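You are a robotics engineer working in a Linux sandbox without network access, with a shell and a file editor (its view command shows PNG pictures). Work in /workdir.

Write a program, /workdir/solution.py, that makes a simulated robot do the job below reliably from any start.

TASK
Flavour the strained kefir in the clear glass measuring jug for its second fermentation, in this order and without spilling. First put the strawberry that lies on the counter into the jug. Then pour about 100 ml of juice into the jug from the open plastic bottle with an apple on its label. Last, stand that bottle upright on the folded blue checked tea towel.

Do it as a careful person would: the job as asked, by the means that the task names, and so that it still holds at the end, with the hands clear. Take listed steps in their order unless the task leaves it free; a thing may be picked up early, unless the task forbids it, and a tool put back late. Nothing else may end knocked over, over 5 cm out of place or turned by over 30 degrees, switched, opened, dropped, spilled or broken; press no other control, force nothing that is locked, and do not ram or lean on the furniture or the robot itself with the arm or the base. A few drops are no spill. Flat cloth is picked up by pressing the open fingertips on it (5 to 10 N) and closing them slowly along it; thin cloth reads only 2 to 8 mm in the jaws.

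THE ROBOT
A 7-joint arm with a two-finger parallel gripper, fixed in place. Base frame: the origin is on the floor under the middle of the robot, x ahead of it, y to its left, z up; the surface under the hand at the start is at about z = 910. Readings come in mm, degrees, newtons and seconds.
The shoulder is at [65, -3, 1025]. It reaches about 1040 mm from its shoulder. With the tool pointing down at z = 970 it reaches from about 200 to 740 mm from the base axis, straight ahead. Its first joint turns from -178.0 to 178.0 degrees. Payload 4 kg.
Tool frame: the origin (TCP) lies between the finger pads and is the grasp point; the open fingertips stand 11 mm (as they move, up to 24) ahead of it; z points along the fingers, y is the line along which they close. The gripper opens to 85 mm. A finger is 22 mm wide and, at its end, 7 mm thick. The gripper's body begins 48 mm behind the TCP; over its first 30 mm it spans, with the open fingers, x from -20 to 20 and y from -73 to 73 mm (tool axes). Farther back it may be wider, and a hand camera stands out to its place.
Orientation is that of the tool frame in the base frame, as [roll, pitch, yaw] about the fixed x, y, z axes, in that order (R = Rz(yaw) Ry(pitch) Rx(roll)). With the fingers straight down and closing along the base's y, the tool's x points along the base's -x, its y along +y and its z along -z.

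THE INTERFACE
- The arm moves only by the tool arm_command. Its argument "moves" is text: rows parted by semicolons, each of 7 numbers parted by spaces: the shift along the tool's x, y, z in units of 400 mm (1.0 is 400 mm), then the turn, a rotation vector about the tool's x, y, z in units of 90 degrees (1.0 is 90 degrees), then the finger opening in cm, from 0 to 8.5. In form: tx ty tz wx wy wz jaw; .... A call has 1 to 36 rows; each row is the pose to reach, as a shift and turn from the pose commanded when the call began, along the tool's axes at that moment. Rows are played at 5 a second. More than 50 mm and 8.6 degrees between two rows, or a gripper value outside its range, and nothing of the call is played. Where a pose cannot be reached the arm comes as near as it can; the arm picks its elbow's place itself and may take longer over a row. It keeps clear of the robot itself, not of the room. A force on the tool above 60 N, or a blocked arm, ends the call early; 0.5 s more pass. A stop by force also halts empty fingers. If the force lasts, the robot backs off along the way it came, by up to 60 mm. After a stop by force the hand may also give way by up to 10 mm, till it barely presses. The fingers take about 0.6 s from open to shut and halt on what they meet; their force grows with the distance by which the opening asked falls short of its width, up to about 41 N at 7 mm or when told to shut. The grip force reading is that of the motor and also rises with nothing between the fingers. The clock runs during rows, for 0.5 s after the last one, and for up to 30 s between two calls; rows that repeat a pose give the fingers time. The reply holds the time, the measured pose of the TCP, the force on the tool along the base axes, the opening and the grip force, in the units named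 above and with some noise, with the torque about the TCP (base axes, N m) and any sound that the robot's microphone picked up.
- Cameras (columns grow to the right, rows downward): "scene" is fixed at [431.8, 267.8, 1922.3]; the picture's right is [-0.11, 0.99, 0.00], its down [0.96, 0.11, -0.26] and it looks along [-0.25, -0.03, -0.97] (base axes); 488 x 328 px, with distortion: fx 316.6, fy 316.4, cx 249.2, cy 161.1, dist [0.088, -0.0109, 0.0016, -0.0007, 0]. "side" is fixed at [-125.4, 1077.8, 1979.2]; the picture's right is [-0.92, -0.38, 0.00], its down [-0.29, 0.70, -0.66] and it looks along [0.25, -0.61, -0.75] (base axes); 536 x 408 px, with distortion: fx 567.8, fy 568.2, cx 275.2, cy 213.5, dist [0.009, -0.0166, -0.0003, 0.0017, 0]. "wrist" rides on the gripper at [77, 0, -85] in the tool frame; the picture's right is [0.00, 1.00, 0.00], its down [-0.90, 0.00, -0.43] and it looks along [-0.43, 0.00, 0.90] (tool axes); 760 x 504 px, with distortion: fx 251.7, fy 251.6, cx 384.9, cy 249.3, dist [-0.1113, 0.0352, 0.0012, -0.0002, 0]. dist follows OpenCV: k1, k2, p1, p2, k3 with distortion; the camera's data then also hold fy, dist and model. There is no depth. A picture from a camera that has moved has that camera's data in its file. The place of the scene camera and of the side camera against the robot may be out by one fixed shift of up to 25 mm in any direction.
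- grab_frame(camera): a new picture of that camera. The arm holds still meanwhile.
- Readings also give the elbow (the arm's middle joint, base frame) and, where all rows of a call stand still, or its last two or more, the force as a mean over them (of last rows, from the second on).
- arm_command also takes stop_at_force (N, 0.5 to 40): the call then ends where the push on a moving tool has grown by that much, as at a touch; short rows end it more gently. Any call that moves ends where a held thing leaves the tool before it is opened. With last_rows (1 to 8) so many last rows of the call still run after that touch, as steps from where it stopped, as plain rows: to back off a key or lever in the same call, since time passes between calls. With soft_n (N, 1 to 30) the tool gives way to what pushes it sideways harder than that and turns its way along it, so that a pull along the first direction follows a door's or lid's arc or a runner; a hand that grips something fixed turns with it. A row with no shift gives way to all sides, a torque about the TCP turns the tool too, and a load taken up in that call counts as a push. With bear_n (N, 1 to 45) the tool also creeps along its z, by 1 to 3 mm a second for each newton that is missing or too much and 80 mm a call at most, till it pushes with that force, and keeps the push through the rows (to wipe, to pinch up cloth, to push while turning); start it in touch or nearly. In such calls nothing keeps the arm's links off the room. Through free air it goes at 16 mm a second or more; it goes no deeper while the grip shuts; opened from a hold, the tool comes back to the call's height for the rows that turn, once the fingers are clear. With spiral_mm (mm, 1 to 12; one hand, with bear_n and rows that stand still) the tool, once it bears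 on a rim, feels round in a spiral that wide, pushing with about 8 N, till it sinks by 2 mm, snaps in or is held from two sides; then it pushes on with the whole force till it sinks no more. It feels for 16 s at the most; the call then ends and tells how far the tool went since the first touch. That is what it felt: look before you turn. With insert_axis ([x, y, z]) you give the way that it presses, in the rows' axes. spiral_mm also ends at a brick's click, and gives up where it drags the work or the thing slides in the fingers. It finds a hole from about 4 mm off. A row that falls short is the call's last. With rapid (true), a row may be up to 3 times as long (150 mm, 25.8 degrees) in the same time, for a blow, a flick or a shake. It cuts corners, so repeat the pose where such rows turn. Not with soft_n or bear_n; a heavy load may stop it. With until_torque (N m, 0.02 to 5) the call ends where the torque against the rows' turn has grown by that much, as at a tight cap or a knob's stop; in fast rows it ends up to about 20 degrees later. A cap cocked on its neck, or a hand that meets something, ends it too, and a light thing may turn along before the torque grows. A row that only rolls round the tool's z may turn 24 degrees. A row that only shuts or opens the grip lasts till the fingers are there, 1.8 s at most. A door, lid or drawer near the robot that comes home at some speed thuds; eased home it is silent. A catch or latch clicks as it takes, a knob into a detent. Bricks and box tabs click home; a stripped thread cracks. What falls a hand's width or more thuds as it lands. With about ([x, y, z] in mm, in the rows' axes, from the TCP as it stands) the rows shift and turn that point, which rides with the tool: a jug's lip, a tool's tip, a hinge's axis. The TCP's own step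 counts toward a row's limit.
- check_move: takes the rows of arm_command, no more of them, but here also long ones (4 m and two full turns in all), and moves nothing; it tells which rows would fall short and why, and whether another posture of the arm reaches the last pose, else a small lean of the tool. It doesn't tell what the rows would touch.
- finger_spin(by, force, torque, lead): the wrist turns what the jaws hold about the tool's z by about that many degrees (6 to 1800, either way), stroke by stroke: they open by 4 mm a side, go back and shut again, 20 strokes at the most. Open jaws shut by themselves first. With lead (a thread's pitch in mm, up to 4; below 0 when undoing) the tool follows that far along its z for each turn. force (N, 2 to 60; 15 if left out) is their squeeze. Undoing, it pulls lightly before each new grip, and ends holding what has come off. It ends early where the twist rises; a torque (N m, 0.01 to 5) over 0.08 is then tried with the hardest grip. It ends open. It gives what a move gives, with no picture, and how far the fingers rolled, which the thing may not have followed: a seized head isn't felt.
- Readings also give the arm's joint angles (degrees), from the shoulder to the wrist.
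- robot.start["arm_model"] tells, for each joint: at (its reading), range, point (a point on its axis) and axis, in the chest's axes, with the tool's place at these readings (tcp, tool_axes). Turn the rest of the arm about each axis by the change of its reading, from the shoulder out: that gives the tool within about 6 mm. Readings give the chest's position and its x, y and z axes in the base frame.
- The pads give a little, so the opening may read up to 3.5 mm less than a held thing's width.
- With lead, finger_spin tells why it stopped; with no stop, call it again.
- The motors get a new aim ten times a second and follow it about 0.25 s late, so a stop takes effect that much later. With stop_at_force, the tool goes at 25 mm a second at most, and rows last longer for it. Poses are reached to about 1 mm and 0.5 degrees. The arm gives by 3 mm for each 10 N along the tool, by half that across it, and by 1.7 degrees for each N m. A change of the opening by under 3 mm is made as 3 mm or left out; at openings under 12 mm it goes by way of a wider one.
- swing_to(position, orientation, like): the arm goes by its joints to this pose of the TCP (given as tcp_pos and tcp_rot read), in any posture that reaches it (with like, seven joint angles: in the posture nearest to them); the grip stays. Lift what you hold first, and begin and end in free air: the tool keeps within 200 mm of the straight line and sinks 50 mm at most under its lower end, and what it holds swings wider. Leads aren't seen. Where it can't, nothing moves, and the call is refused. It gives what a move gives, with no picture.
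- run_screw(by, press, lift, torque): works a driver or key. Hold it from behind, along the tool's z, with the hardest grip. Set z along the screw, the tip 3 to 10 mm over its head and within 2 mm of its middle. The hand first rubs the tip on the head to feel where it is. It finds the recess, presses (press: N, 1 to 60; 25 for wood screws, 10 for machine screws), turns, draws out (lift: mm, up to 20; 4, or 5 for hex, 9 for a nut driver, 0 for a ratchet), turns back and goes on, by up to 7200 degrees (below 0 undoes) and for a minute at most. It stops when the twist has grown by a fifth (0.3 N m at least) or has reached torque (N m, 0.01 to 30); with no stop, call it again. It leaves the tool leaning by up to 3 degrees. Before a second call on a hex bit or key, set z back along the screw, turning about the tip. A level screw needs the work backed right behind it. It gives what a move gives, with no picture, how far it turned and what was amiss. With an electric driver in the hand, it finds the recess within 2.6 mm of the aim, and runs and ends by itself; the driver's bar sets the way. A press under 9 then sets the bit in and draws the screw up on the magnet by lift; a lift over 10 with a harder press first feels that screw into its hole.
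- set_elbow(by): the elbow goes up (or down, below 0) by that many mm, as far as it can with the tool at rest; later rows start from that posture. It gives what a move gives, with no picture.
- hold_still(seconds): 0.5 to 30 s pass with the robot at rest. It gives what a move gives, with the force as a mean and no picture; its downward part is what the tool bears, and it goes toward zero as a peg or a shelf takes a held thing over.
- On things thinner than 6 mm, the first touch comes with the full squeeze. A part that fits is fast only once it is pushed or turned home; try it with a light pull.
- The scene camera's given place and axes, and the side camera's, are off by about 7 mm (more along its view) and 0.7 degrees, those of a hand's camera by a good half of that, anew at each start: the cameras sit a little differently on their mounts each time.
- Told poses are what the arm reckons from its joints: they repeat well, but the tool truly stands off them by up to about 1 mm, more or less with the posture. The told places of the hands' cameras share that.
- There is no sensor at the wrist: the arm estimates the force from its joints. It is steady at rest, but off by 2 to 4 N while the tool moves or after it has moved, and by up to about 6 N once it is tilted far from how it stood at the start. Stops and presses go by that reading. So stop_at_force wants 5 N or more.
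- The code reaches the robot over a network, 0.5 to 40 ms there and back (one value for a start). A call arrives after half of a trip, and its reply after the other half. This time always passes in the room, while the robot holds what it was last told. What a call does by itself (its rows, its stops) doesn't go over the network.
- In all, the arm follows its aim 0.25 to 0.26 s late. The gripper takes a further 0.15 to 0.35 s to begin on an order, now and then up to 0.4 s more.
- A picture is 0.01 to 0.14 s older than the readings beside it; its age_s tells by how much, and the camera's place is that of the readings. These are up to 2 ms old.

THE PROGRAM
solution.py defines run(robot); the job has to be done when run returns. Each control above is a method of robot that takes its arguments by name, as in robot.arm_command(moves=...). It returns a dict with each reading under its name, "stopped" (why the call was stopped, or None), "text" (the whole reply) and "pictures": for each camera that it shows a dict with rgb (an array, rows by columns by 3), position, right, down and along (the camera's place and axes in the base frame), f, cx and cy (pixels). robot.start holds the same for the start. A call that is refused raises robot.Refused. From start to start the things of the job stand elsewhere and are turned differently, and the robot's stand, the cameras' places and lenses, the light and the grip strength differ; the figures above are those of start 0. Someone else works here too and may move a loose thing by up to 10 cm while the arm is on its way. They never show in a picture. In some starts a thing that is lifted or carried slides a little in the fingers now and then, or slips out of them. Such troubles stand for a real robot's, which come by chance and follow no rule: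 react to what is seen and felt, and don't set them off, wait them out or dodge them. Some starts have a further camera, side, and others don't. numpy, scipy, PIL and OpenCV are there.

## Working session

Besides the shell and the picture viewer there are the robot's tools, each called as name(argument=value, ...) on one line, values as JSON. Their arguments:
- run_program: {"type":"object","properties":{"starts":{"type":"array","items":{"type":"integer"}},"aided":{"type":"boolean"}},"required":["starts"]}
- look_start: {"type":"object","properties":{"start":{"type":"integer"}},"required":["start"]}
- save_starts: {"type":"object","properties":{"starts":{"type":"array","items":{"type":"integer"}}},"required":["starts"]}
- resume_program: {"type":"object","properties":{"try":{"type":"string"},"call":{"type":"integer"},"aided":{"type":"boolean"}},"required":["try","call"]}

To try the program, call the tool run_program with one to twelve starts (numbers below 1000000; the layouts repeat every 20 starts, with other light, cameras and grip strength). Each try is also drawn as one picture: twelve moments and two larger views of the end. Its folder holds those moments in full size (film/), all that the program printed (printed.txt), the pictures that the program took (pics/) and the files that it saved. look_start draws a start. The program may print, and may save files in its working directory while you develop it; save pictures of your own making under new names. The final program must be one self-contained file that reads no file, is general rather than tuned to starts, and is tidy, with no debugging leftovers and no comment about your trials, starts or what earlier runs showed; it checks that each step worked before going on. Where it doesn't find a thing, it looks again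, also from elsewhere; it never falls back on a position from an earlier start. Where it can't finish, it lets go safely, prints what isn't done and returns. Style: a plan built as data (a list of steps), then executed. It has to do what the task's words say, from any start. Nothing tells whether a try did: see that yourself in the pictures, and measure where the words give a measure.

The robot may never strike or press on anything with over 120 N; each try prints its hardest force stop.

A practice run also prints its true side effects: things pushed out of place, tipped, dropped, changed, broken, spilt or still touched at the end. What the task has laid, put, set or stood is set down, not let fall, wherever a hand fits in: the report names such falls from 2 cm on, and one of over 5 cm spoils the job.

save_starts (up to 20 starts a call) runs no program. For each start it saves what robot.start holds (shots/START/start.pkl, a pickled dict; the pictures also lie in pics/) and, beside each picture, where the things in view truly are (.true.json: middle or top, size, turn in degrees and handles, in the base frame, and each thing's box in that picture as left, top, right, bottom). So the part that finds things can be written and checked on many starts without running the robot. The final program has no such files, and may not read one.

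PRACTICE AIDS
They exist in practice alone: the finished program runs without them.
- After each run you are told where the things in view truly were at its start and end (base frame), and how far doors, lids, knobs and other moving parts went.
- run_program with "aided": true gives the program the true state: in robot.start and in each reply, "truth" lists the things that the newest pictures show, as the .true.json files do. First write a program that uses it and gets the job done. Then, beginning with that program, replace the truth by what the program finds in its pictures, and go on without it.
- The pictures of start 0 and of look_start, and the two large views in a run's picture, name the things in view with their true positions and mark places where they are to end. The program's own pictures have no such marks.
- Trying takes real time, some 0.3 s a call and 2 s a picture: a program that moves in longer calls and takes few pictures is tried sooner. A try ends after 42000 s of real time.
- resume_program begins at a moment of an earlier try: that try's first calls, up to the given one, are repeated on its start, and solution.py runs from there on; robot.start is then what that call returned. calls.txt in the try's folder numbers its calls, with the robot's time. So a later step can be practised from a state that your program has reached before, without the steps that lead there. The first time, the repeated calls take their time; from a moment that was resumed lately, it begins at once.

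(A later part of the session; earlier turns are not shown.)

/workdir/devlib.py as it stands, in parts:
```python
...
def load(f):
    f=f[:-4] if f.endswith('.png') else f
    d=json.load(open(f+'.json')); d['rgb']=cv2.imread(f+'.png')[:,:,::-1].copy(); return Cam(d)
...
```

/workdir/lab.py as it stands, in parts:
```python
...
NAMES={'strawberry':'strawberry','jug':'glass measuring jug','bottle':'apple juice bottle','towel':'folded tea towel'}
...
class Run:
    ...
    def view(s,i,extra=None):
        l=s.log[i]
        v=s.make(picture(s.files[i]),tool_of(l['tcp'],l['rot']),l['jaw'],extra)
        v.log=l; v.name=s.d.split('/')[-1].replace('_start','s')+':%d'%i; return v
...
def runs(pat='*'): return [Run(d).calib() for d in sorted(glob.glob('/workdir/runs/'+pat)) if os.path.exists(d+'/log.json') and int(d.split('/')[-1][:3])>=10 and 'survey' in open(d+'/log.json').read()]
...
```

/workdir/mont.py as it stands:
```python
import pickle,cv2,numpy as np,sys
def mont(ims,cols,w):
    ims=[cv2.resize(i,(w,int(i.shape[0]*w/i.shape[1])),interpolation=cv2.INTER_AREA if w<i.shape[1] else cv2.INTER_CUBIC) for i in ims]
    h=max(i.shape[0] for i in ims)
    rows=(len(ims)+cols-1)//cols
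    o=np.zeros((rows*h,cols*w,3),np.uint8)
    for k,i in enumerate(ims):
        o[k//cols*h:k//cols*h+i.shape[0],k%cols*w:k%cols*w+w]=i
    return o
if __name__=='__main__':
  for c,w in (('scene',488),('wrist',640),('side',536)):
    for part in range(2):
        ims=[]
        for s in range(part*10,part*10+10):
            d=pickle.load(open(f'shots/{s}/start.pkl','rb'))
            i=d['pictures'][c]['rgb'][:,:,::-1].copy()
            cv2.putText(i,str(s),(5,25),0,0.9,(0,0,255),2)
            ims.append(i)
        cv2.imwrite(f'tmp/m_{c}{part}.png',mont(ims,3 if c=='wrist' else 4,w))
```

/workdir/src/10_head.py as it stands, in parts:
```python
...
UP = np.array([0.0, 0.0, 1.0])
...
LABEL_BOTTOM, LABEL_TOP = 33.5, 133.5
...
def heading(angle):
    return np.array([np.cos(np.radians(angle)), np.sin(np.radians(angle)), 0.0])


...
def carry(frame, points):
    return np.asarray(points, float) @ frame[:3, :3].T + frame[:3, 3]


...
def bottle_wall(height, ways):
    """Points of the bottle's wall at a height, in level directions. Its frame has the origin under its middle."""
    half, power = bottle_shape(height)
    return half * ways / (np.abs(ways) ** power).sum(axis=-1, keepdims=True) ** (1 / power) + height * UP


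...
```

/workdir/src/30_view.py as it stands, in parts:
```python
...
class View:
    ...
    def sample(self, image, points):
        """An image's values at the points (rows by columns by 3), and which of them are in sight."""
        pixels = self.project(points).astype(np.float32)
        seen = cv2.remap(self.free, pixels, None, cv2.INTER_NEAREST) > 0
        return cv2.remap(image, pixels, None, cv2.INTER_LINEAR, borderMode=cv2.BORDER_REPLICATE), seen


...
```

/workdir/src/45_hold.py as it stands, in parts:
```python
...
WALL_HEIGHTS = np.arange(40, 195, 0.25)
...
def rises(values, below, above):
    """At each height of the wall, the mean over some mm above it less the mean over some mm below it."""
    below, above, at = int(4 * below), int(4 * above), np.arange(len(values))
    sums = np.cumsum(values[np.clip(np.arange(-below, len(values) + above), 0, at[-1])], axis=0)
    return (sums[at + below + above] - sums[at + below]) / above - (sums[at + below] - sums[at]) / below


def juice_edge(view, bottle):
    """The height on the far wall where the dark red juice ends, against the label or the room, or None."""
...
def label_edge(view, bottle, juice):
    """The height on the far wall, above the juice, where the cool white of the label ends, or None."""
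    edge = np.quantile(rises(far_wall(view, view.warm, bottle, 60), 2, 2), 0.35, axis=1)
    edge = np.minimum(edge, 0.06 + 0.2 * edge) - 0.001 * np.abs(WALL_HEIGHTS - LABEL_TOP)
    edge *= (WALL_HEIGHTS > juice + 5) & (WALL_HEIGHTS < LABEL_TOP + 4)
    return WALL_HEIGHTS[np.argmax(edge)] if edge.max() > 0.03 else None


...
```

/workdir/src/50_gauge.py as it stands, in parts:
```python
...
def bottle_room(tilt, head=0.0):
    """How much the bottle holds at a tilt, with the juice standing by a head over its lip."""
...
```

```bash
cd /workdir && grep -E "HOLD|GAUGE|POURED|PIC|g t" runs/027_start13/printed.txt | sed -n '12,200p' | cut -c1-140 | awk '/g t/{n++; if(n%3)next}1'; echo; grep -E "HOLD|GAUGE|POURED|PIC|g t|TRUTH" runs/027_start47/printed.txt | sed -n '12,200p' | cut -c1-140| awk '/g t/{n++; if(n%3)next}1'
```

```text
13 PIC 4 locate pick_berry _run_code
17 PIC 5 approach pick_berry _run_code
19 PIC 6 approach pick_berry _run_code
24 swing travel/approach/put_berry t 41.4 [545.6, -4.9, 1265.8] F [-2.1, -1.0, -1.7] w 31.6 7.1 q [1, 8, 3, 63, -1, 84, -60]
28 PIC 7 approach put_berry _run_code
30 PIC 8 approach put_berry _run_code
34 PIC 9 put_berry _run_code _run_module_as_main
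36 swing travel/locate/take_bottle t 58.4 [406.6, 321.7, 1123.8] F [-1.9, -0.9, 0.0] w 85.2 0.1 q [62, 15, -2, 83, 34, 79, -53]
38 PIC 10 locate take_bottle _run_code
40 swing travel/approach/take_bottle t 66.4 [515.3, 226.8, 1240.0] F [-3.1, -2.3, -1.4] w 85.2 0.0 q [33, -11, 0, 118, 77, 11, -82]
43 swing travel/approach/take_bottle t 74.4 [531.8, 96.7, 1108.1] F [-1.1, -0.8, -1.6] w 85.2 0.1 q [-28, 26, 0, 114, 99, -84, -40]
45 PIC 11 approach take_bottle _run_code
47 PIC 12 approach take_bottle _run_code
49 PIC 13 approach take_bottle _run_code
52 PIC 14 take_bottle _run_code _run_module_as_main
   HOLD [-87.0, -0.2, 17.4] level None None err [1.7, 0.5, 0.5] tilt 0 0
55 PIC 15 take_bottle _run_code _run_module_as_main
   HOLD [-89.5, -0.2, 17.8] level 122.0 549 err [0.3, -0.2, -8.0] tilt 0 0
57 PIC 16 peek pour _run_code
   HOLD [-89.5, -0.2, 17.8] level 122.0 549 err [0.5, 0.1, -8.3] tilt 46 46
      g t 98.9 tilt 76.35 vol 0.3 first 550 flow 0.1
      g t 102.6 tilt 77.91 vol 33.1 first 642 flow 4.5
      g t 105.6 tilt 77.91 vol 52.8 first 652 flow 2.8
      g t 110.2 tilt 79.34 vol 83.7 first 652 flow 4.9
      g t 113.2 tilt 79.34 vol 95.5 first 651 flow 2.8
   GAUGE 100.7 first 652 tilt 79.3 Stance(azimuth=77.26875037070664, side=1)
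80 PIC 17 pour _run_code _run_module_as_main
   HOLD [-97.4, -0.3, 19.2] level 120.2 541 err [0.8, -0.0, 0.0] tilt 0 0
82 PIC 18 peek pour _run_code
   HOLD [-97.4, -0.3, 19.2] level 120.2 541 err [0.2, -0.3, -3.2] tilt 46 46
      g t 131.4 tilt 76.65 vol 0.6 first 540 flow 0.2
      g t 135.3 tilt 78.17 vol 0.4 first 536 flow 0.3
      g t 139.2 tilt 79.59 vol 2.2 first 530 flow 1.6
      g t 142.9 tilt 81.00 vol 21.1 first 549 flow 7.6
      g t 145.9 tilt 81.00 vol 41.2 first 552 flow 4.0
      g t 149.7 tilt 81.62 vol 55.3 first 550 flow 4.7
   GAUGE 167.9 first 551 tilt 81.6 Stance(azimuth=77.14041676839912, side=1)
110 PIC 19 pour _run_code _run_module_as_main
   HOLD [-101.5, -0.3, 19.9] level 106.5 477 err [0.7, 0.7, 1.1] tilt 0 0
112 PIC 20 peek stand_bottle _run_code
   HOLD [-101.5, -0.3, 19.9] level 106.5 477 err [0.3, 0.2, 1.2] tilt 46 46
114 PIC 21 set_down stand_bottle _run_code
   HOLD [-101.3, -0.3, 19.9] level 106.8 478 err [0.8, 0.5, 0.1] tilt 0 0
116 PIC 22 set_down stand_bottle _run_code
   HOLD [-101.3, -0.3, 19.9] level 106.5 477 err [0.3, 0.5, 0.6] tilt 0 0
121 PIC 23 stand_bottle _run_code _run_module_as_main
122 swing travel/locate/stand_bottle t 185.8 [176.8, 631.2, 1309.2] F [-0.3, -0.7, -0.5] w 85.2 0.0 q [44, 10, -25, 92, 104, -28, -79]
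125 swing travel/locate/stand_bottle t 194.4 [288.7, 479.0, 1108.7] F [-0.6, 0.4, -0.8] w 85.2 0.1 q [49, 5, -8, 105, -23, 32, 50]
127 PIC 24 locate stand_bottle _run_code

16 PIC 4 locate pick_berry _run_code
19 PIC 5 approach pick_berry _run_code
21 PIC 6 approach pick_berry _run_code
26 swing travel/approach/put_berry t 44.1 [414.8, 377.7, 1105.0] F [-1.0, 0.6, -2.4] w 31.2 8.2 q [46, 29, -1, 57, 1, 94, 33]
28 PIC 7 approach put_berry _run_code
30 PIC 8 approach put_berry _run_code
   TRUTH strawberry [423.0, 410.0, 946.0] -> [420.0, 410.0, 946.0] 87.0 46
34 PIC 9 put_berry _run_code _run_module_as_main
38 PIC 10 locate take_bottle _run_code
39 swing travel/approach/take_bottle t 62.7 [585.4, -79.8, 1257.4] F [0.9, 1.7, -3.2] w 85.2 0.1 q [-12, -9, 3, 115, -78, 11, 83]
42 swing travel/approach/take_bottle t 71.6 [533.5, 82.5, 1108.0] F [-1.9, 1.0, -1.3] w 85.2 0.0 q [46, 28, 0, 100, -111, -88, 51]
44 PIC 11 approach take_bottle _run_code
46 PIC 12 approach take_bottle _run_code
48 PIC 13 approach take_bottle _run_code
51 PIC 14 take_bottle _run_code _run_module_as_main
   HOLD [-83.4, -0.0, 34.1] level 110.2 494 err [-0.2, -0.1, 1.3] tilt 0 0
54 PIC 15 take_bottle _run_code _run_module_as_main
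   HOLD [-99.4, -0.0, 39.3] level 109.2 490 err [-1.5, -0.4, 0.3] tilt 0 0
56 PIC 16 peek pour _run_code
   HOLD [-99.4, -0.0, 39.3] level 109.2 490 err [-2.3, -0.3, -6.0] tilt 46 46
      g t 98.2 tilt 78.36 vol 0.1 first 487 flow 0.0
      g t 102.0 tilt 79.79 vol 0.2 first 481 flow 0.1
      g t 105.9 tilt 81.19 vol 2.1 first 469 flow 0.8
   TRUTH strawberry [420.0, 411.0, 947.0] -> [427.0, 424.0, 941.0] 87.0 62
   TRUTH strawberry [427.0, 424.0, 941.0] -> [427.0, 431.0, 940.0] 109.0 86
      g t 109.7 tilt 82.59 vol 19.4 first 483 flow 4.9
      g t 112.8 tilt 82.59 vol 33.0 first 485 flow 2.9
      g t 116.6 tilt 84.00 vol 63.7 first 484 flow 5.2
      g t 119.6 tilt 84.00 vol 75.8 first 483 flow 3.0
      g t 123.4 tilt 84.77 vol 96.3 first 484 flow 3.6
   GAUGE 99.2 first 484 tilt 84.8 Stance(azimuth=18.26206365920281, side=-1)
90 PIC 17 pour _run_code _run_module_as_main
   HOLD [-106.5, -0.0, 41.6] level 87.2 388 err [-1.5, -0.2, 1.0] tilt 0 1
92 PIC 18 set_down put_back check_hold
   HOLD [-112.7, -0.0, 43.6] level 88.2 393 err [-1.6, -0.6, 0.1] tilt 0 1
94 PIC 19 set_down put_back check_hold
   HOLD [-112.9, -0.0, 43.7] level 86.5 385 err [-1.8, -0.7, 1.1] tilt 0 1
101 swing travel/locate/take_bottle t 155.6 [519.8, -31.8, 1337.8] F [-0.1, -0.3, -2.8] w 85.2 0.1 q [14, -20, -1, 118, -91, -29, 70]
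104 PIC 20 locate take_bottle _run_code
105 swing travel/approach/take_bottle t 165.1 [419.1, -308.2, 1037.8] F [0.4, 1.0, -3.6] w 85.2 0.0 q [-45, 2, 2, 118, -22, 24, 67]
108 swing travel/approach/take_bottle t 173.5 [528.5, -72.5, 1108.2] F [0.4, 0.7, -1.5] w 85.2 0.2 q [-49, 29, 0, 109, 104, -88, -42]
110 PIC 21 approach take_bottle _run_code
112 PIC 22 approach take_bottle _run_code
114 PIC 23 approach take_bottle _run_code
117 PIC 24 take_bottle _run_code _run_module_as_main
   HOLD [-86.6, -0.2, 16.8] level 89.2 398 err [0.3, -0.1, 0.5] tilt 0 0
120 PIC 25 take_bottle _run_code _run_module_as_main
   HOLD [-85.4, -0.2, 16.6] level 87.5 390 err [0.3, 0.3, -1.6] tilt 0 0
123 PIC 26 peek stand_bottle _run_code
   HOLD [-85.4, -0.2, 16.6] level 87.5 390 err [0.8, 0.1, -0.8] tilt 46 46
125 PIC 27 set_down stand_bottle _run_code
   HOLD [-86.6, -0.2, 16.8] level 87.5 390 err [0.6, 0.1, 0.1] tilt 0 0
127 PIC 28 set_down stand_bottle _run_code
   HOLD [-86.6, -0.2, 16.8] level 87.5 390 err [0.7, -0.2, 0.0] tilt 0 0
132 PIC 29 stand_bottle _run_code _run_module_as_main
```

```bash
cd /workdir && sed -n '48,100p' runs/027_start36/printed.txt | cut -c1-260
```

```text
35 swing travel/locate/take_bottle t 53.0 [466.7, 254.0, 1211.1] F [-0.1, 0.0, -0.6] w 84.9 0.0 q [31, 15, -2, 59, 1, 93, 8]
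36 swing travel/locate/take_bottle t 56.1 [444.0, 150.8, 1155.8] F [-0.5, 0.4, 0.7] w 84.9 0.0 q [3, 4, 4, 91, -32, 79, 56]
37 swing travel/locate/take_bottle t 59.3 [449.1, 32.6, 1139.4] F [-0.8, 1.1, 0.5] w 84.9 0.0 q [-32, -8, 3, 123, -64, 63, 104]
38 PIC 10 locate take_bottle _run_code
   SEE jug [506.8, 282.7, 910.1] 0.0 err [-0.7, -4.2] 0.0
   SEE bottle [560.7, 122.9, 910.1] 29 err [-0.3, -2.1] 91
REFUSED swing_to ['travel', 'approach', 'take_bottle'] it found no way there; nothing moved
40 arm_c travel/approach/take_bottle t 62.7 [411.2, -100.4, 1044.1] F [0.9, 1.1, 0.7] w 84.9 0.1 q [-41, -10, -8, 126, -31, 40, 67]
REFUSED swing_to ['travel', 'approach', 'take_bottle'] it found no way there; nothing moved
REFUSED swing_to ['travel', 'approach', 'take_bottle'] it found no way there; nothing moved
REFUSED swing_to ['travel', 'approach', 'take_bottle'] it found no way there; nothing moved
Trying to pick up the bottle: no free way for the arm.
44 arm_c set_jaw/recover/_run_code t 63.9 [411.1, -100.4, 1043.9] F [0.89, 0.66, 0.84] w 84.9 0.0 q [-41, -10, -8, 126, -31, 39, 67]
45 arm_c set_jaw/take_bottle/_run_code t 64.6 [411.2, -100.4, 1043.9] F [0.94, 0.68, 0.83] w 84.9 0.0 q [-41, -10, -8, 126, -31, 39, 67]
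46 swing travel/locate/take_bottle t 67.2 [448.1, 32.6, 1139.8] F [1.2, 0.6, 0.2] w 84.9 0.0 q [-31, -8, 4, 123, -63, 63, 104]
47 PIC 11 locate take_bottle _run_code
   SEE jug [506.9, 282.9, 910.1] 0.0 err [-0.6, -3.9] 0.0
   SEE bottle [560.5, 123.1, 910.1] 29 err [-0.5, -1.9] 91
REFUSED swing_to ['travel', 'approach', 'take_bottle'] it found no way there; nothing moved
49 arm_c travel/approach/take_bottle t 70.7 [410.6, -98.3, 1045.2] F [0.9, 1.2, 0.5] w 84.9 0.0 q [-41, -10, -8, 126, -32, 40, 69]
REFUSED swing_to ['travel', 'approach', 'take_bottle'] it found no way there; nothing moved
REFUSED swing_to ['travel', 'approach', 'take_bottle'] it found no way there; nothing moved
REFUSED swing_to ['travel', 'approach', 'take_bottle'] it found no way there; nothing moved
Trying to pick up the bottle: no free way for the arm.
53 arm_c set_jaw/recover/_run_code t 71.8 [410.6, -98.1, 1045.5] F [0.87, 0.9, 0.73] w 84.9 0.2 q [-41, -10, -8, 126, -31, 40, 68]
54 arm_c set_jaw/take_bottle/_run_code t 72.6 [410.6, -98.1, 1045.5] F [0.86, 0.9, 0.73] w 84.9 0.0 q [-41, -10, -8, 126, -31, 40, 68]
55 swing travel/locate/take_bottle t 75.2 [448.2, 33.1, 1139.9] F [0.1, 0.5, -0.8] w 84.9 0.2 q [-31, -8, 3, 123, -64, 63, 104]
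56 PIC 12 locate take_bottle _run_code
   SEE jug [507.0, 282.6, 910.1] 0.0 err [-0.5, -4.3] 0.0
   SEE bottle [560.4, 123.4, 910.1] 30 err [-0.6, -1.6] 92
REFUSED swing_to ['travel', 'approach', 'take_bottle'] it found no way there; nothing moved
58 arm_c travel/approach/take_bottle t 78.5 [411.5, -102.0, 1045.7] F [2.0, 0.9, -0.8] w 84.9 0.0 q [-41, -10, -8, 126, -31, 39, 68]
REFUSED swing_to ['travel', 'approach', 'take_bottle'] it found no way there; nothing moved
REFUSED swing_to ['travel', 'approach', 'take_bottle'] it found no way there; nothing moved
REFUSED swing_to ['travel', 'approach', 'take_bottle'] it found no way there; nothing moved
Trying to pick up the bottle: no free way for the arm.
62 arm_c set_jaw/recover/_run_code t 79.7 [411.5, -101.7, 1045.6] F [2.08, 0.87, -0.8] w 84.9 0.1 q [-41, -10, -9, 126, -31, 39, 68]
63 arm_c set_jaw/take_bottle/_run_code t 80.5 [411.5, -101.7, 1045.5] F [2.07, 0.9, -0.81] w 84.9 0.1 q [-41, -10, -9, 126, -31, 39, 68]
64 swing travel/locate/take_bottle t 83.1 [447.6, 33.5, 1139.5] F [0.0, -0.1, -0.7] w 84.9 0.1 q [-31, -8, 4, 123, -64, 63, 104]
65 PIC 13 locate take_bottle _run_code
   SEE jug [507.3, 283.5, 910.1] 0.0 err [-0.2, -3.4] 0.0
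   SEE bottle [560.7, 123.1, 910.1] 28 err [-0.3, -1.9] 90
REFUSED swing_to ['travel', 'approach', 'take_bottle'] it found no way there; nothing moved
67 arm_c travel/approach/take_bottle t 86.4 [409.1, -95.8, 1044.2] F [1.7, 0.9, 0.2] w 84.9 0.0 q [-40, -11, -9, 126, -31, 40, 68]
REFUSED swing_to ['travel', 'approach', 'take_bottle'] it found no way there; nothing moved
REFUSED swing_to ['travel', 'approach', 'take_bottle'] it found no way there; nothing moved
REFUSED swing_to ['travel', 'approach', 'take_bottle'] it found no way there; nothing moved
Trying to pick up the bottle: no free way for the arm.
71 arm_c set_jaw/recover/_run_code t 87.6 [409.1, -95.5, 1044.4] F [1.62, 1.03, 0.21] w 84.9 0.0 q [-40, -11, -9, 126, -31, 40, 68]
72 arm_c set_jaw/take_bottle/_run_code t 88.3 [409.1, -95.5, 1044.4] F [1.57, 1.06, 0.2] w 84.9 0.0 q [-40, -11, -9, 126, -31, 40, 68]
73 swing travel/locate/take_bottle t 90.9 [448.3, 33.1, 1139.4] F [0.0, -0.1, -0.7] w 84.9 0.1 q [-31, -8, 4, 123, -64, 63, 104]
74 PIC 14 locate take_bottle _run_code
   SEE jug [507.1, 283.3, 910.1] 0.0 err [-0.4, -3.6] 0.0
```

```bash
cd /workdir && cat tmp/v.py; python3 tmp/v.py 2 027_start13:14,15,17 027_start28:14,15 027_start21:14
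```

```text
import sys; sys.path.insert(0,'/workdir')
from lab import *
ims=[]
for a in sys.argv[2:]:
    d,ii=a.split(':'); r=runs(d)[0]
    for i in map(int,ii.split(',')):
        v=r.view(i); im=v.rgb[:,:,::-1].copy(); cv2.putText(im,v.name,(3,18),0,.6,(0,255,255),2); ims.append(im)
c=int(sys.argv[1]); cv2.imwrite('tmp/a.png',mont(ims,c,min(760,1600//c)))
```

View /workdir/tmp/a.png

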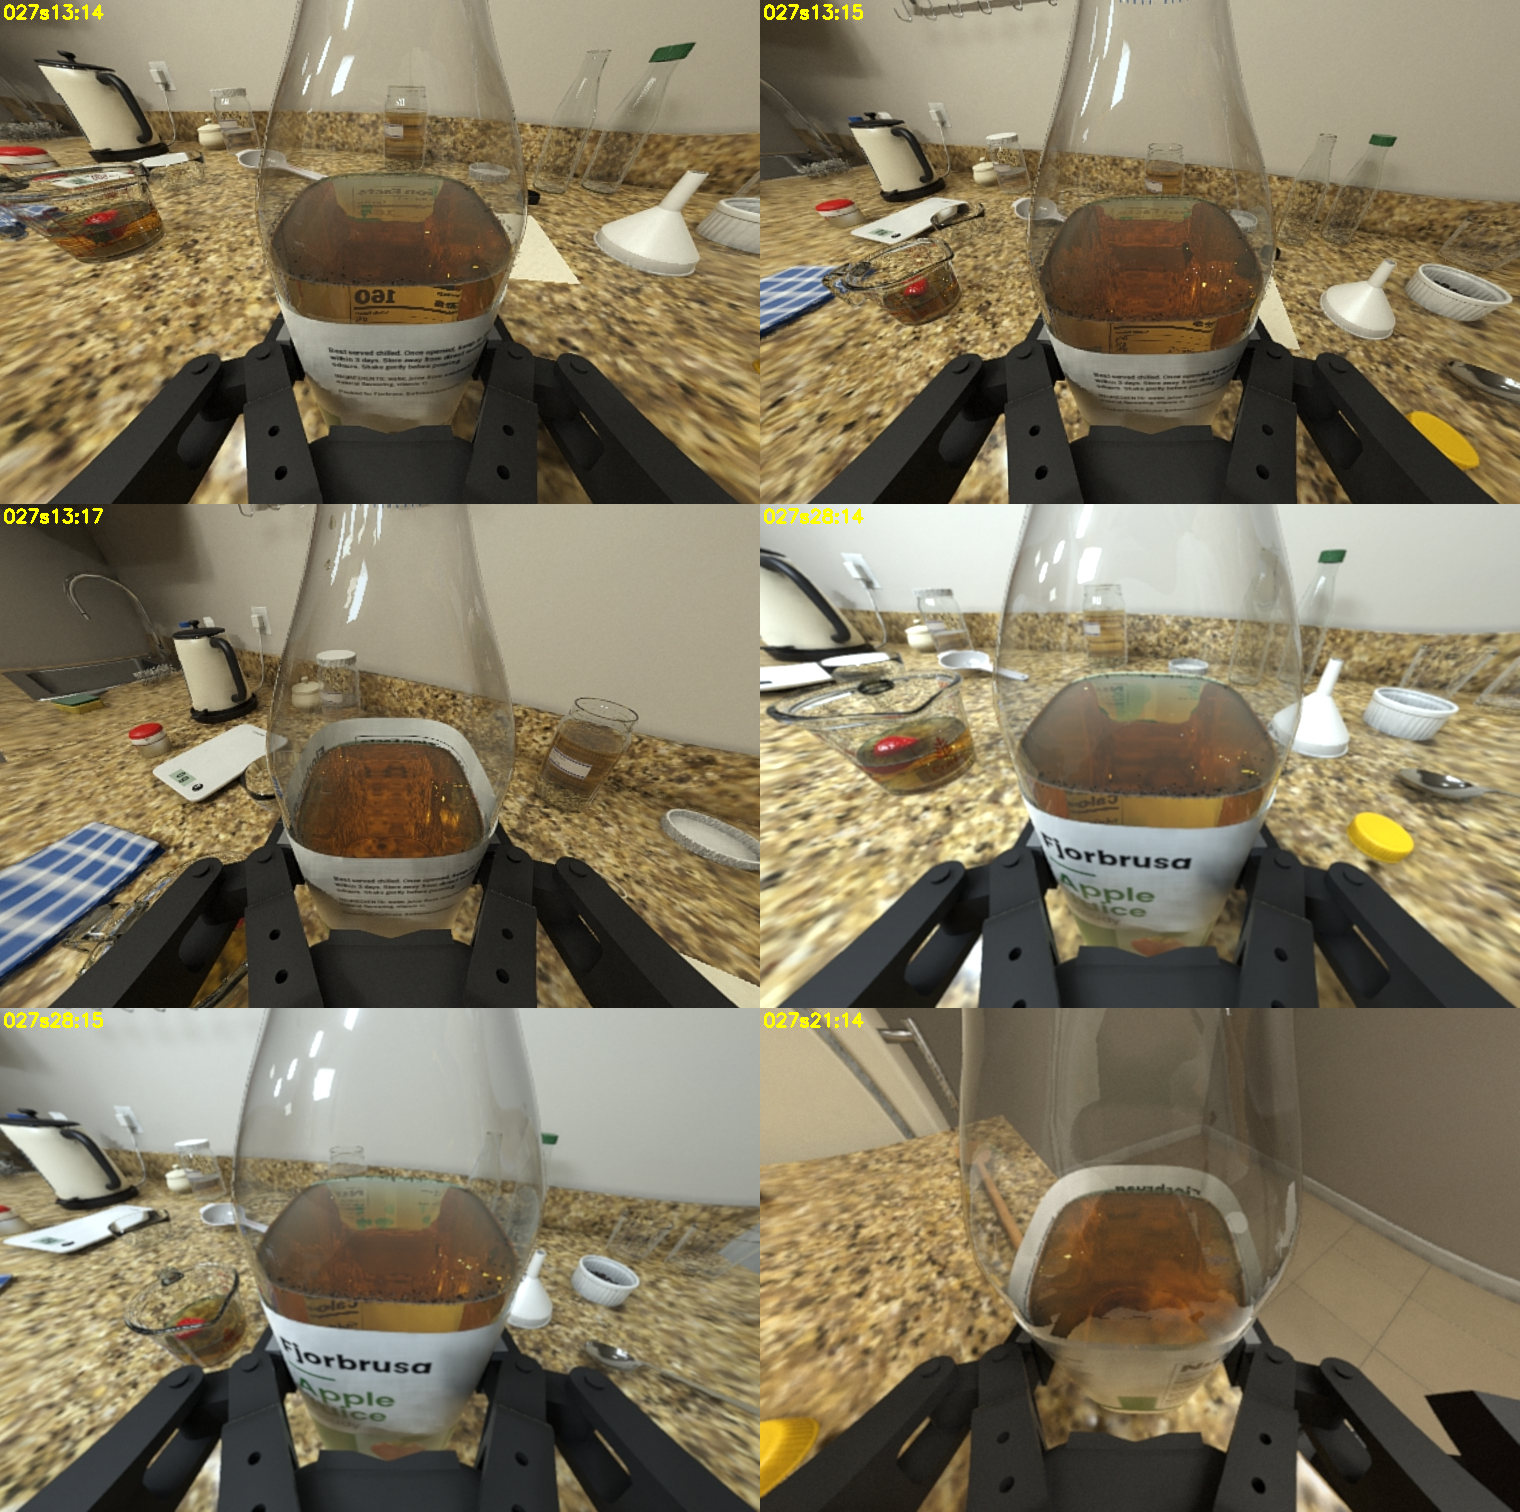

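```bash
cd /workdir && cat > tmp/h1.py <<'E'
import sys,re; sys.path.insert(0,'/workdir')
from lab import *
data=[]
for r in runs('02[1-9]*'):
    txt=open(r.d+'/printed.txt').read(); g=re.findall(r'GAUGE ([\d.]+) first (\d+)',txt)
    for i,l in enumerate(r.log):
        if l.get('held') is None or NAMES['bottle'] not in l['now']: continue
        v=r.view(i); B=v.tool@np.array(l['held'])
        if B[2,2]<0.99: continue
        e=carry(np.linalg.inv(B),l['truth'][NAMES['bottle']]['centre'])-116.5*UP
        content=float(g[0][1])-(0 if not l['poured'] else l['poured']) if g else None
        lv=None
        if content:
            L=np.arange(60,180.); lv=float(np.interp(content,[bottle_room(0,x-233) for x in L],L))
        data.append(dict(name=v.name,run=r.d,i=i,B=B,err=e,level=lv,who=l['who'][0],view=v))
        del v.rgb
print(len(data))
import pickle
for d in data:
    v=d.pop('view'); B=d['B']
    Z=WALL_HEIGHTS
    for key,az,sp in (('near',180,40),('far',0,60)):
        ways=np.array([heading(az+a) for a in np.linspace(-sp,sp,41)])
        P=carry(B,bottle_wall(Z[:,None,None],ways))
        d[key]=np.stack([v.sample(im,P)[0] for im in (v.light,v.red,v.yellow)]+[v.sample(v.light,P)[1]],-1).astype(np.float32)
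    d['juice']=juice_edge(v,B); d['label']=d['juice'] and label_edge(v,B,d['juice'])
pickle.dump(data,open('tmp/hold.pkl','wb'))
E
python3 tmp/h1.py; cat > tmp/h2.py <<'E'
import sys; sys.path.insert(0,'/workdir')
from lab import *
data=pickle.load(open('tmp/hold.pkl','rb'))
Z=WALL_HEIGHTS
last=None
for d in data:
    light,red,yel,seen=np.moveaxis(d['near'],-1,0)
    out=[]
    for f in (red+yel,red+yel-light,red):
        e=np.median(rises(f,3,3),axis=1)*(Z>85)*(Z<140)
        out.append('%5.1f(%.2f)'%(Z[np.argmax(e)]-LABEL_TOP-d['err'][2],e.max()))
    if d['i']<19 : print('%-10s %-6s slide %5.1f dx %4.1f lev %3.0f | juice %s label %s |'%(d['name'],d['who'][:6],d['err'][2],d['err'][0],d['level'] or 0,d['juice'] and '%5.1f'%(d['juice']-d['err'][2]-(d['level'] or 0)),d['label'] and '%5.1f'%(d['label']-LABEL_TOP-d['err'][2])),*out)
E
python3 tmp/h2.py
```

```text
134
021s16:14  take_b slide  -0.6 dx  1.8 lev 153 | juice  -1.5 label None |   4.1(0.21)   4.6(0.46)   4.8(0.06)
021s16:15  take_b slide  -0.5 dx  1.6 lev 153 | juice  -2.8 label None |   0.5(0.25)   0.0(0.64)   0.8(0.09)
021s16:17  pour   slide   1.4 dx  2.3 lev 130 | juice  -4.4 label   1.4 |   2.1(0.28)   0.9(0.71)   1.6(0.08)
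021s2:14   take_b slide   0.6 dx  2.6 lev 136 | juice  -7.8 label None |  -2.1(0.19)  -2.1(0.44)  -2.8(0.08)
021s2:15   take_b slide   0.0 dx  2.5 lev 136 | juice  -8.4 label  -0.0 |  -1.3(0.52)  -1.3(1.14)  -1.3(0.20)
021s2:17   pour   slide   0.1 dx  2.0 lev 115 | juice  -6.4 label  -1.8 |  -1.1(0.69)  -1.3(1.46)  -1.3(0.29)
022s2:8    take_b slide   0.6 dx  2.4 lev 137 | juice  -8.1 label None |  -1.3(0.20)  -1.1(0.44)  -1.6(0.08)
022s2:9    take_b slide   0.7 dx  2.9 lev 137 | juice  -8.0 label   0.8 |  -0.5(0.47)  -0.7(1.10)  -0.5(0.19)
022s2:10   pour   slide  -1.1 dx  2.1 lev 115 | juice  -7.2 label  -1.4 |  -0.6(0.70)  -1.1(1.37)  -1.1(0.30)
022s2:11   _run   slide   1.5 dx  2.1 lev 117 | juice  -9.0 label  -1.5 |  -1.0(0.70)  -1.2(1.37)  -1.5(0.29)
022s2:12   _run   slide   1.4 dx  3.0 lev 117 | juice  -8.9 label  -1.4 |  -0.6(0.68)  -1.1(1.37)  -1.1(0.30)
023s11:14  take_b slide  -0.6 dx  2.5 lev 149 | juice  -4.8 label None |   3.8(0.21)   3.8(0.36)   3.8(0.08)
023s11:15  take_b slide -15.5 dx  2.6 lev 149 | juice  -2.1 label None |   0.0(0.16)  20.3(0.51)   0.3(0.06)
023s11:17  pour   slide -10.0 dx  2.8 lev 128 | juice   1.3 label   0.8 |   3.0(0.16)   2.5(0.52)   2.5(0.06)
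023s12:14  take_b slide   0.4 dx  1.9 lev 141 | juice  -2.5 label None |   1.6(0.46)   1.3(0.82)   1.6(0.19)
023s12:15  take_b slide   0.7 dx  1.6 lev 141 | juice  -2.8 label None |   1.0(0.72)   0.8(1.34)   1.0(0.25)
023s12:17  pour   slide -10.6 dx  0.6 lev 120 | juice  -2.5 label  -0.2 |  -3.4(0.58)  -3.9(1.31)  -3.7(0.26)
023s3:18   take_b slide   0.4 dx -0.0 lev 128 | juice  -2.6 label  -1.2 |  -1.4(0.47)  -1.7(1.54)  -1.4(0.23)
023s4:14   take_b slide  -0.4 dx  1.7 lev 129 | juice   1.9 label   2.4 |   2.2(0.25)   2.2(0.58)   2.2(0.09)
023s4:15   take_b slide  -2.3 dx  2.0 lev 129 | juice   1.5 label   2.1 |   0.1(0.33)  -0.4(0.80)  -0.4(0.13)
023s4:17   pour   slide  -1.8 dx  2.4 lev 107 | juice   3.2 label   1.8 |   0.8(0.39)   0.6(0.90)   0.8(0.14)
023s5:14   take_b slide   0.6 dx  2.0 lev 143 | juice  -7.0 label None |   1.9(0.37)   1.9(0.59)   1.2(0.16)
023s5:15   take_b slide   0.4 dx  1.9 lev 143 | juice -10.3 label None |   1.3(0.52)   0.8(0.91)   0.3(0.21)
023s5:17   pour   slide   4.0 dx  2.3 lev 121 | juice  -1.2 label  -0.5 |  -0.8(0.67)  -0.8(1.44)  -0.5(0.30)
023s6:14   take_b slide   0.5 dx  0.9 lev 115 | juice   0.8 label  -0.5 |  -0.8(0.50)  -0.8(1.31)  -1.0(0.24)
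023s6:15   take_b slide   0.0 dx  1.1 lev 115 | juice   1.5 label   0.7 |   0.5(0.68)   0.5(1.61)   0.2(0.31)
023s6:17   pour   slide  -0.1 dx  1.1 lev  93 | juice   2.6 label   0.4 |  -0.1(0.54)  -0.6(1.27)  -0.1(0.19)
023s7:14   take_b slide   0.6 dx  0.1 lev 119 | juice  -0.8 label   0.2 |  -3.1(0.19)  -2.6(0.51)  -2.6(0.11)
023s7:15   take_b slide  -0.7 dx -0.1 lev 119 | juice  -0.1 label   1.2 |  -2.1(0.67)  -2.6(1.24)  -2.1(0.29)
023s7:17   pour   slide  -1.4 dx -0.4 lev  98 | juice  -0.3 label  -0.1 |  -4.6(0.61)  -4.6(1.41)  -4.9(0.25)
026s10:14  take_b slide   0.4 dx  2.3 lev 113 | juice   4.6 label  -0.4 |  -0.9(0.63)  -0.9(1.54)  -0.7(0.32)
026s10:15  take_b slide  -4.1 dx  1.6 lev 113 | juice   2.3 label  -0.7 |  -0.9(0.84)  -0.9(1.65)  -0.9(0.37)
026s10:17  pour   slide   1.0 dx  1.8 lev  91 | juice   0.5 label  -1.7 |  -2.2(0.70)  -2.2(1.54)  -2.5(0.27)
026s12:14  take_b slide   0.4 dx  1.0 lev 140 | juice  -0.8 label None |   1.6(0.43)   1.4(0.74)   1.6(0.17)
026s12:15  take_b slide   0.2 dx  1.9 lev 140 | juice  -0.6 label None |   2.0(0.65)   1.8(1.25)   1.8(0.23)
026s12:17  pour   slide   0.1 dx  2.0 lev 118 | juice  -2.0 label   0.4 |  -0.8(0.72)  -0.8(1.53)  -0.6(0.33)
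026s14:14  take_b slide   0.3 dx  2.3 lev 115 | juice  -1.5 label   0.2 |  -0.3(0.53)  -0.3(1.32)  -0.1(0.23)
026s14:15  take_b slide  -0.4 dx  2.1 lev 115 | juice  -1.4 label   0.9 |   0.2(0.77)   0.2(1.53)   0.2(0.35)
026s14:17  pour   slide  -0.9 dx  3.2 lev  94 | juice   2.3 label   0.7 |   0.4(0.59)   0.7(1.50)   0.4(0.20)
026s15:14  take_b slide  -0.6 dx  3.5 lev 136 | juice   3.2 label None |   2.8(0.30)   2.8(0.55)   2.6(0.12)
026s15:15  take_b slide  -0.7 dx  3.2 lev 136 | juice   1.0 label None |   3.2(0.29)   3.4(0.62)   3.2(0.13)
026s15:17  pour   slide   2.6 dx  3.6 lev 115 | juice   1.1 label   0.4 |   3.7(0.40)   2.9(0.92)   3.4(0.15)
026s17:14  take_b slide   0.5 dx  1.4 lev 115 | juice   0.3 label   0.0 |  -1.0(0.53)  -0.7(1.18)  -1.0(0.24)
026s17:15  take_b slide  -0.6 dx  2.2 lev 115 | juice   0.7 label   0.9 |  -1.1(0.71)  -1.1(1.34)  -1.1(0.30)
026s17:17  pour   slide -14.1 dx  0.9 lev  93 | juice   2.3 label   0.3 |  -6.2(0.55)  -6.2(0.95)  -6.2(0.21)
026s18:14  take_b slide   0.5 dx  0.2 lev 123 | juice  -0.2 label   0.3 |   0.3(0.26)  -0.2(0.78)   0.3(0.14)
026s18:15  take_b slide  -1.1 dx  0.5 lev 123 | juice   1.1 label   0.6 |   0.6(0.77)   0.1(1.75)   0.6(0.36)
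026s18:17  pour   slide  -0.2 dx -0.0 lev 101 | juice   0.1 label  -0.3 |  -0.3(0.75)  -0.3(1.41)  -0.3(0.30)
026s19:14  take_b slide   0.4 dx  0.7 lev 154 | juice None label None |   1.1(0.56)   1.1(1.15)   1.1(0.23)
026s19:15  take_b slide   0.1 dx  0.8 lev 154 | juice None label None |   0.7(0.59)   0.7(1.29)   0.4(0.25)
026s19:17  pour   slide   0.1 dx -0.0 lev 132 | juice  -0.7 label None |   0.4(0.54)   0.2(1.35)   0.2(0.25)
026s29:14  take_b slide   0.5 dx  0.5 lev 130 | juice  -1.5 label   0.5 |   5.8(0.08)   5.8(0.35)   5.8(0.03)
026s29:15  take_b slide  -0.6 dx -0.1 lev 130 | juice  -1.2 label   0.9 |  -3.4(0.24)  -3.1(0.71)  -3.1(0.10)
026s29:17  pour   slide  -1.0 dx  0.6 lev 109 | juice   0.6 label   1.2 |  -0.0(0.26)  -1.0(0.78)  -1.0(0.09)
027s13:14  take_b slide   0.5 dx  1.7 lev 144 | juice None label None |  -1.0(0.70)  -1.0(1.42)  -1.3(0.25)
027s13:15  take_b slide -10.5 dx  0.3 lev 144 | juice -14.5 label   8.0 |  -2.3(0.60)  -2.5(1.37)  -2.3(0.27)
027s13:17  pour   slide  -8.0 dx  0.8 lev 123 | juice  -2.4 label  -0.0 |  -1.5(0.78)  -1.8(1.58)  -1.5(0.37)
027s20:14  take_b slide   0.4 dx  1.2 lev 116 | juice  -4.6 label  -0.9 |  -1.1(0.52)  -1.6(1.42)  -1.6(0.25)
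027s20:15  take_b slide  -0.0 dx  0.8 lev 116 | juice  -4.0 label  -0.7 |  -0.5(0.75)  -1.0(1.43)  -0.7(0.32)
027s20:17  pour   slide   1.3 dx  0.7 lev  95 | juice  -0.2 label  -0.3 |  -1.1(0.58)  -0.8(1.17)  -1.3(0.23)
027s21:14  take_b slide   0.4 dx  2.1 lev 125 | juice  -3.0 label  -0.2 |   2.1(0.19)   2.3(0.26)   2.8(0.06)
027s21:15  take_b slide -46.6 dx  0.6 lev 125 | juice  -3.0 label   0.4 |  15.1(0.09)  14.6(0.20)  15.4(0.04)
027s21:16  set_do slide  -0.5 dx  0.0 lev 125 | juice  -2.6 label   0.5 |  -9.0(0.07)  -9.0(0.35)  -8.5(0.02)
027s21:17  set_do slide  -0.0 dx  0.1 lev 125 | juice  -3.1 label   0.0 |  -8.0(0.05)  -9.2(0.34)  -9.0(0.01)
027s28:14  take_b slide   0.5 dx  3.3 lev 142 | juice None label None |   0.5(0.64)   0.0(1.23)   0.3(0.22)
027s28:15  take_b slide  -0.6 dx  3.9 lev 142 | juice None label None |   1.6(0.65)   1.1(1.28)   1.3(0.22)
027s28:17  pour   slide  -9.1 dx  2.6 lev 121 | juice  -2.0 label  -0.4 |  -2.1(0.55)  -2.4(1.06)  -2.4(0.24)
027s47:14  take_b slide   0.5 dx -0.2 lev 108 | juice   1.0 label  -1.3 |  -1.0(0.16)  -1.8(0.48)  -1.0(0.09)
027s47:15  take_b slide -16.4 dx -1.5 lev 108 | juice   0.9 label  -0.1 |  -3.6(0.62)  -3.6(1.10)  -4.1(0.16)
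027s47:17  pour   slide  -6.5 dx -1.5 lev  86 | juice  -0.2 label  -1.0 |  -6.0(0.32)  -6.0(0.76)  -6.5(0.12)
027s47:18  set_do slide  -6.4 dx -1.6 lev  86 | juice   1.7 label  -0.1 |  -3.1(0.18)  -3.4(0.33)  -4.1(0.07)
027s58:14  take_b slide   0.5 dx  2.5 lev 125 | juice   1.6 label  -0.3 |  -1.0(0.25)  -1.3(0.86)  -0.8(0.13)
027s58:15  take_b slide  -0.1 dx  2.4 lev 125 | juice   1.5 label   0.4 |  -0.6(0.72)  -0.9(1.70)  -0.4(0.34)
027s58:17  pour   slide -10.0 dx  0.6 lev 104 | juice  -1.7 label  -0.0 |  -4.5(0.63)  -4.8(1.31)  -4.8(0.26)
027s65:14  take_b slide   0.6 dx  1.5 lev 116 | juice   0.1 label  -0.1 |  -0.6(0.27)  -1.1(0.52)  -0.6(0.12)
027s65:15  take_b slide  -0.3 dx  1.4 lev 116 | juice   0.5 label   0.3 |  -0.2(0.72)  -0.7(1.24)  -0.7(0.31)
027s65:17  pour   slide  -0.0 dx  1.0 lev  93 | juice   0.6 label  -0.5 |  -2.0(0.72)  -2.5(1.51)  -2.2(0.29)
```

```bash
cd /workdir && sed -n '38,46p' runs/027_start36/calls.txt | cut -c1-330; echo; grep -c REFUSED runs/02*/printed.txt | grep -v ':0'; grep -B1 -A1 REFUSED runs/02[1-7]*/printed.txt | grep -v start36 | sed -E 's/F \[[^]]*\]//; s/runs.//; s/.printed.txt//' | cut -c1-170 | head -70
```

```text
38 59.3 s grab_frame
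39 59.8 s check_move
40 62.7 s arm_command
41 62.7 s check_move
42 62.8 s check_move
43 63.0 s check_move
44 63.9 s arm_command
45 64.6 s arm_command
46 67.2 s swing_to

runs/021_start16/printed.txt:3
runs/023_start3/printed.txt:1
runs/023_start4/printed.txt:1
runs/023_start5/printed.txt:1
runs/023_start6/printed.txt:1
runs/023_start7/printed.txt:1
runs/026_start14/printed.txt:1
runs/026_start15/printed.txt:1
runs/026_start18/printed.txt:3
runs/026_start19/printed.txt:2
runs/027_start21/printed.txt:1
runs/027_start36/printed.txt:32
runs/027_start47/printed.txt:1
runs/027_start58/printed.txt:1
021_start16-1 swing travel/survey/_run_code t 2.7 [204.5, 334.3, 1236.7]  w 85.1 0.1 q [71, 2, 5, 70, 0, 99, 75]
021_start16:REFUSED swing_to ['travel', 'survey', '_run_code'] it found no way there; nothing moved
021_start16-3 arm_c travel/survey t 8.8 [223.3, 337.3, 1262.3]  w 85.1 0.1 q [-23, 7, -98, 70, 10, 93, 30]
021_start16:REFUSED swing_to ['travel', 'survey', '_run_code'] it found no way there; nothing moved
021_start16-5 arm_c travel/survey t 11.8 [239.8, 338.4, 1292.4]  w 85.1 0.0 q [-43, 11, -122, 71, 16, 88, -12]
--
021_start16-   SEE bottle [560.4, 125.0, 910.1] 30 err [-0.6, -0.0] 92
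021_start16:REFUSED swing_to ['travel', 'approach', 'take_bottle'] it found no way there; nothing moved
021_start16-43 arm_c travel/approach/take_bottle t 70.8 [409.6, -102.4, 1043.9]  w 85.1 0.1 q [-30, -10, 1, 126, -27, 38, 64]
--
023_start3-9 PIC 2 survey _run_code _run_module_as_main
023_start3:REFUSED swing_to ['travel', 'survey', '_run_code'] it found no way there; nothing moved
023_start3-11 arm_c travel/survey t 19.4 [239.0, 338.2, 1291.6]  w 85.2 0.2 q [73, -7, 9, 73, 2, 86, -2]
--
023_start4-9 PIC 2 survey _run_code _run_module_as_main
023_start4:REFUSED swing_to ['travel', 'survey', '_run_code'] it found no way there; nothing moved
023_start4-11 arm_c travel/survey t 18.6 [239.0, 339.2, 1292.0]  w 85.3 0.0 q [70, -6, 6, 73, 2, 86, -1]
--
023_start5-2 swing travel/survey/_run_code t 5.9 [272.8, 335.7, 1267.4]  w 85.3 0.1 q [56, 1, -1, 67, 0, 94, 44]
023_start5:REFUSED swing_to ['travel', 'survey', '_run_code'] it found no way there; nothing moved
023_start5-4 arm_c travel/survey t 9.2 [240.3, 337.8, 1292.0]  w 85.3 0.0 q [63, -6, 1, 73, 0, 86, 0]
--
023_start6-3 swing travel/survey/_run_code t 8.0 [277.7, 298.3, 1275.7]  w 85.3 0.0 q [51, -4, -2, 71, 0, 92, 38]
023_start6:REFUSED swing_to ['travel', 'survey', '_run_code'] it found no way there; nothing moved
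023_start6-5 arm_c travel/survey t 11.4 [239.8, 337.8, 1291.9]  w 85.3 0.1 q [68, -7, 5, 73, 1, 86, 0]
--
023_start7-3 swing travel/survey/_run_code t 8.1 [287.5, 291.6, 1268.2]  w 85.1 0.0 q [46, -4, -5, 73, 0, 91, 40]
023_start7:REFUSED swing_to ['travel', 'survey', '_run_code'] it found no way there; nothing moved
023_start7-5 arm_c travel/survey t 11.7 [239.8, 337.9, 1291.5]  w 85.1 0.1 q [63, -6, 1, 73, 0, 86, 0]
--
026_start14-1 swing travel/survey/_run_code t 2.6 [195.0, 340.3, 1237.8]  w 85.2 0.0 q [74, 2, 7, 69, -1, 99, 73]
026_start14:REFUSED swing_to ['travel', 'survey', '_run_code'] it found no way there; nothing moved
026_start14-3 arm_c travel/survey t 6.0 [218.4, 340.6, 1262.3]  w 85.2 0.0 q [72, -2, 7, 71, 0, 93, 36]
--
026_start15-2 swing travel/survey/_run_code t 6.4 [303.6, 310.0, 1264.7]  w 85.2 0.1 q [35, 1, -18, 67, 2, 93, 49]
026_start15:REFUSED swing_to ['travel', 'survey', '_run_code'] it found no way there; nothing moved
026_start15-4 arm_c travel/survey t 10.2 [240.5, 337.7, 1292.3]  w 85.2 0.1 q [60, -6, -2, 73, 0, 86, 0]
--
026_start18:REFUSED swing_to ['travel', 'survey', '_run_code'] it found no way there; nothing moved
026_start18-2 arm_c travel/survey t 3.4 [184.8, 343.9, 1259.8]  w 85.2 0.1 q [68, 4, -2, 64, 0, 104, 71]
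026_start18:REFUSED swing_to ['travel', 'survey', '_run_code'] it found no way there; nothing moved
026_start18-4 arm_c travel/survey t 9.4 [212.3, 343.2, 1273.5]  w 85.2 0.1 q [-12, 11, -97, 67, 16, 96, 22]
026_start18:REFUSED swing_to ['travel', 'survey', '_run_code'] it found no way there; nothing moved
026_start18-6 arm_c travel/survey t 12.3 [240.1, 338.0, 1292.2]  w 85.2 0.1 q [-40, 13, -121, 72, 19, 88, -14]
--
026_start19-1 swing travel/survey/_run_code t 2.7 [219.3, 323.5, 1237.3]  w 85.0 0.1 q [68, 2, 5, 70, 0, 99, 77]
026_start19:REFUSED swing_to ['travel', 'survey', '_run_code'] it found no way there; nothing moved
026_start19-3 arm_c travel/survey t 5.6 [231.1, 332.4, 1261.9]  w 85.0 0.2 q [66, -2, 4, 72, 0, 93, 39]
026_start19:REFUSED swing_to ['travel', 'survey', '_run_code'] it found no way there; nothing moved
026_start19-5 arm_c travel/survey t 8.5 [239.9, 338.2, 1291.5]  w 85.0 0.0 q [71, -7, 7, 73, 1, 86, -1]
--
027_start21-9 PIC 2 survey _run_code _run_module_as_main
027_start21:REFUSED swing_to ['travel', 'survey', '_run_code'] it found no way there; nothing moved
027_start21-11 arm_c travel/survey t 19.8 [239.3, 338.5, 1291.8]  w 85.1 0.0 q [70, -6, 6, 73, 1, 87, -1]
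--
--
--
--
--
--
--
--
--
027_start47-9 PIC 2 survey _run_code _run_module_as_main
027_start47:REFUSED swing_to ['travel', 'survey', '_run_code'] it found no way there; nothing moved
027_start47-11 arm_c travel/survey t 19.2 [238.9, 338.6, 1291.5]  w 85.2 0.0 q [70, -6, 6, 73, 1, 86, -1]
--
027_start58-2 swing travel/survey/_run_code t 6.0 [274.8, 325.2, 1265.3]  w 85.3 0.1 q [57, 0, 0, 69, 0, 93, 45]
027_start58:REFUSED swing_to ['travel', 'survey', '_run_code'] it found no way there; nothing moved
027_start58-4 arm_c travel/survey t 8.9 [239.7, 338.7, 1292.0]  w 85.3 0.0 q [65, -6, 2, 73, 0, 87, 0]
```

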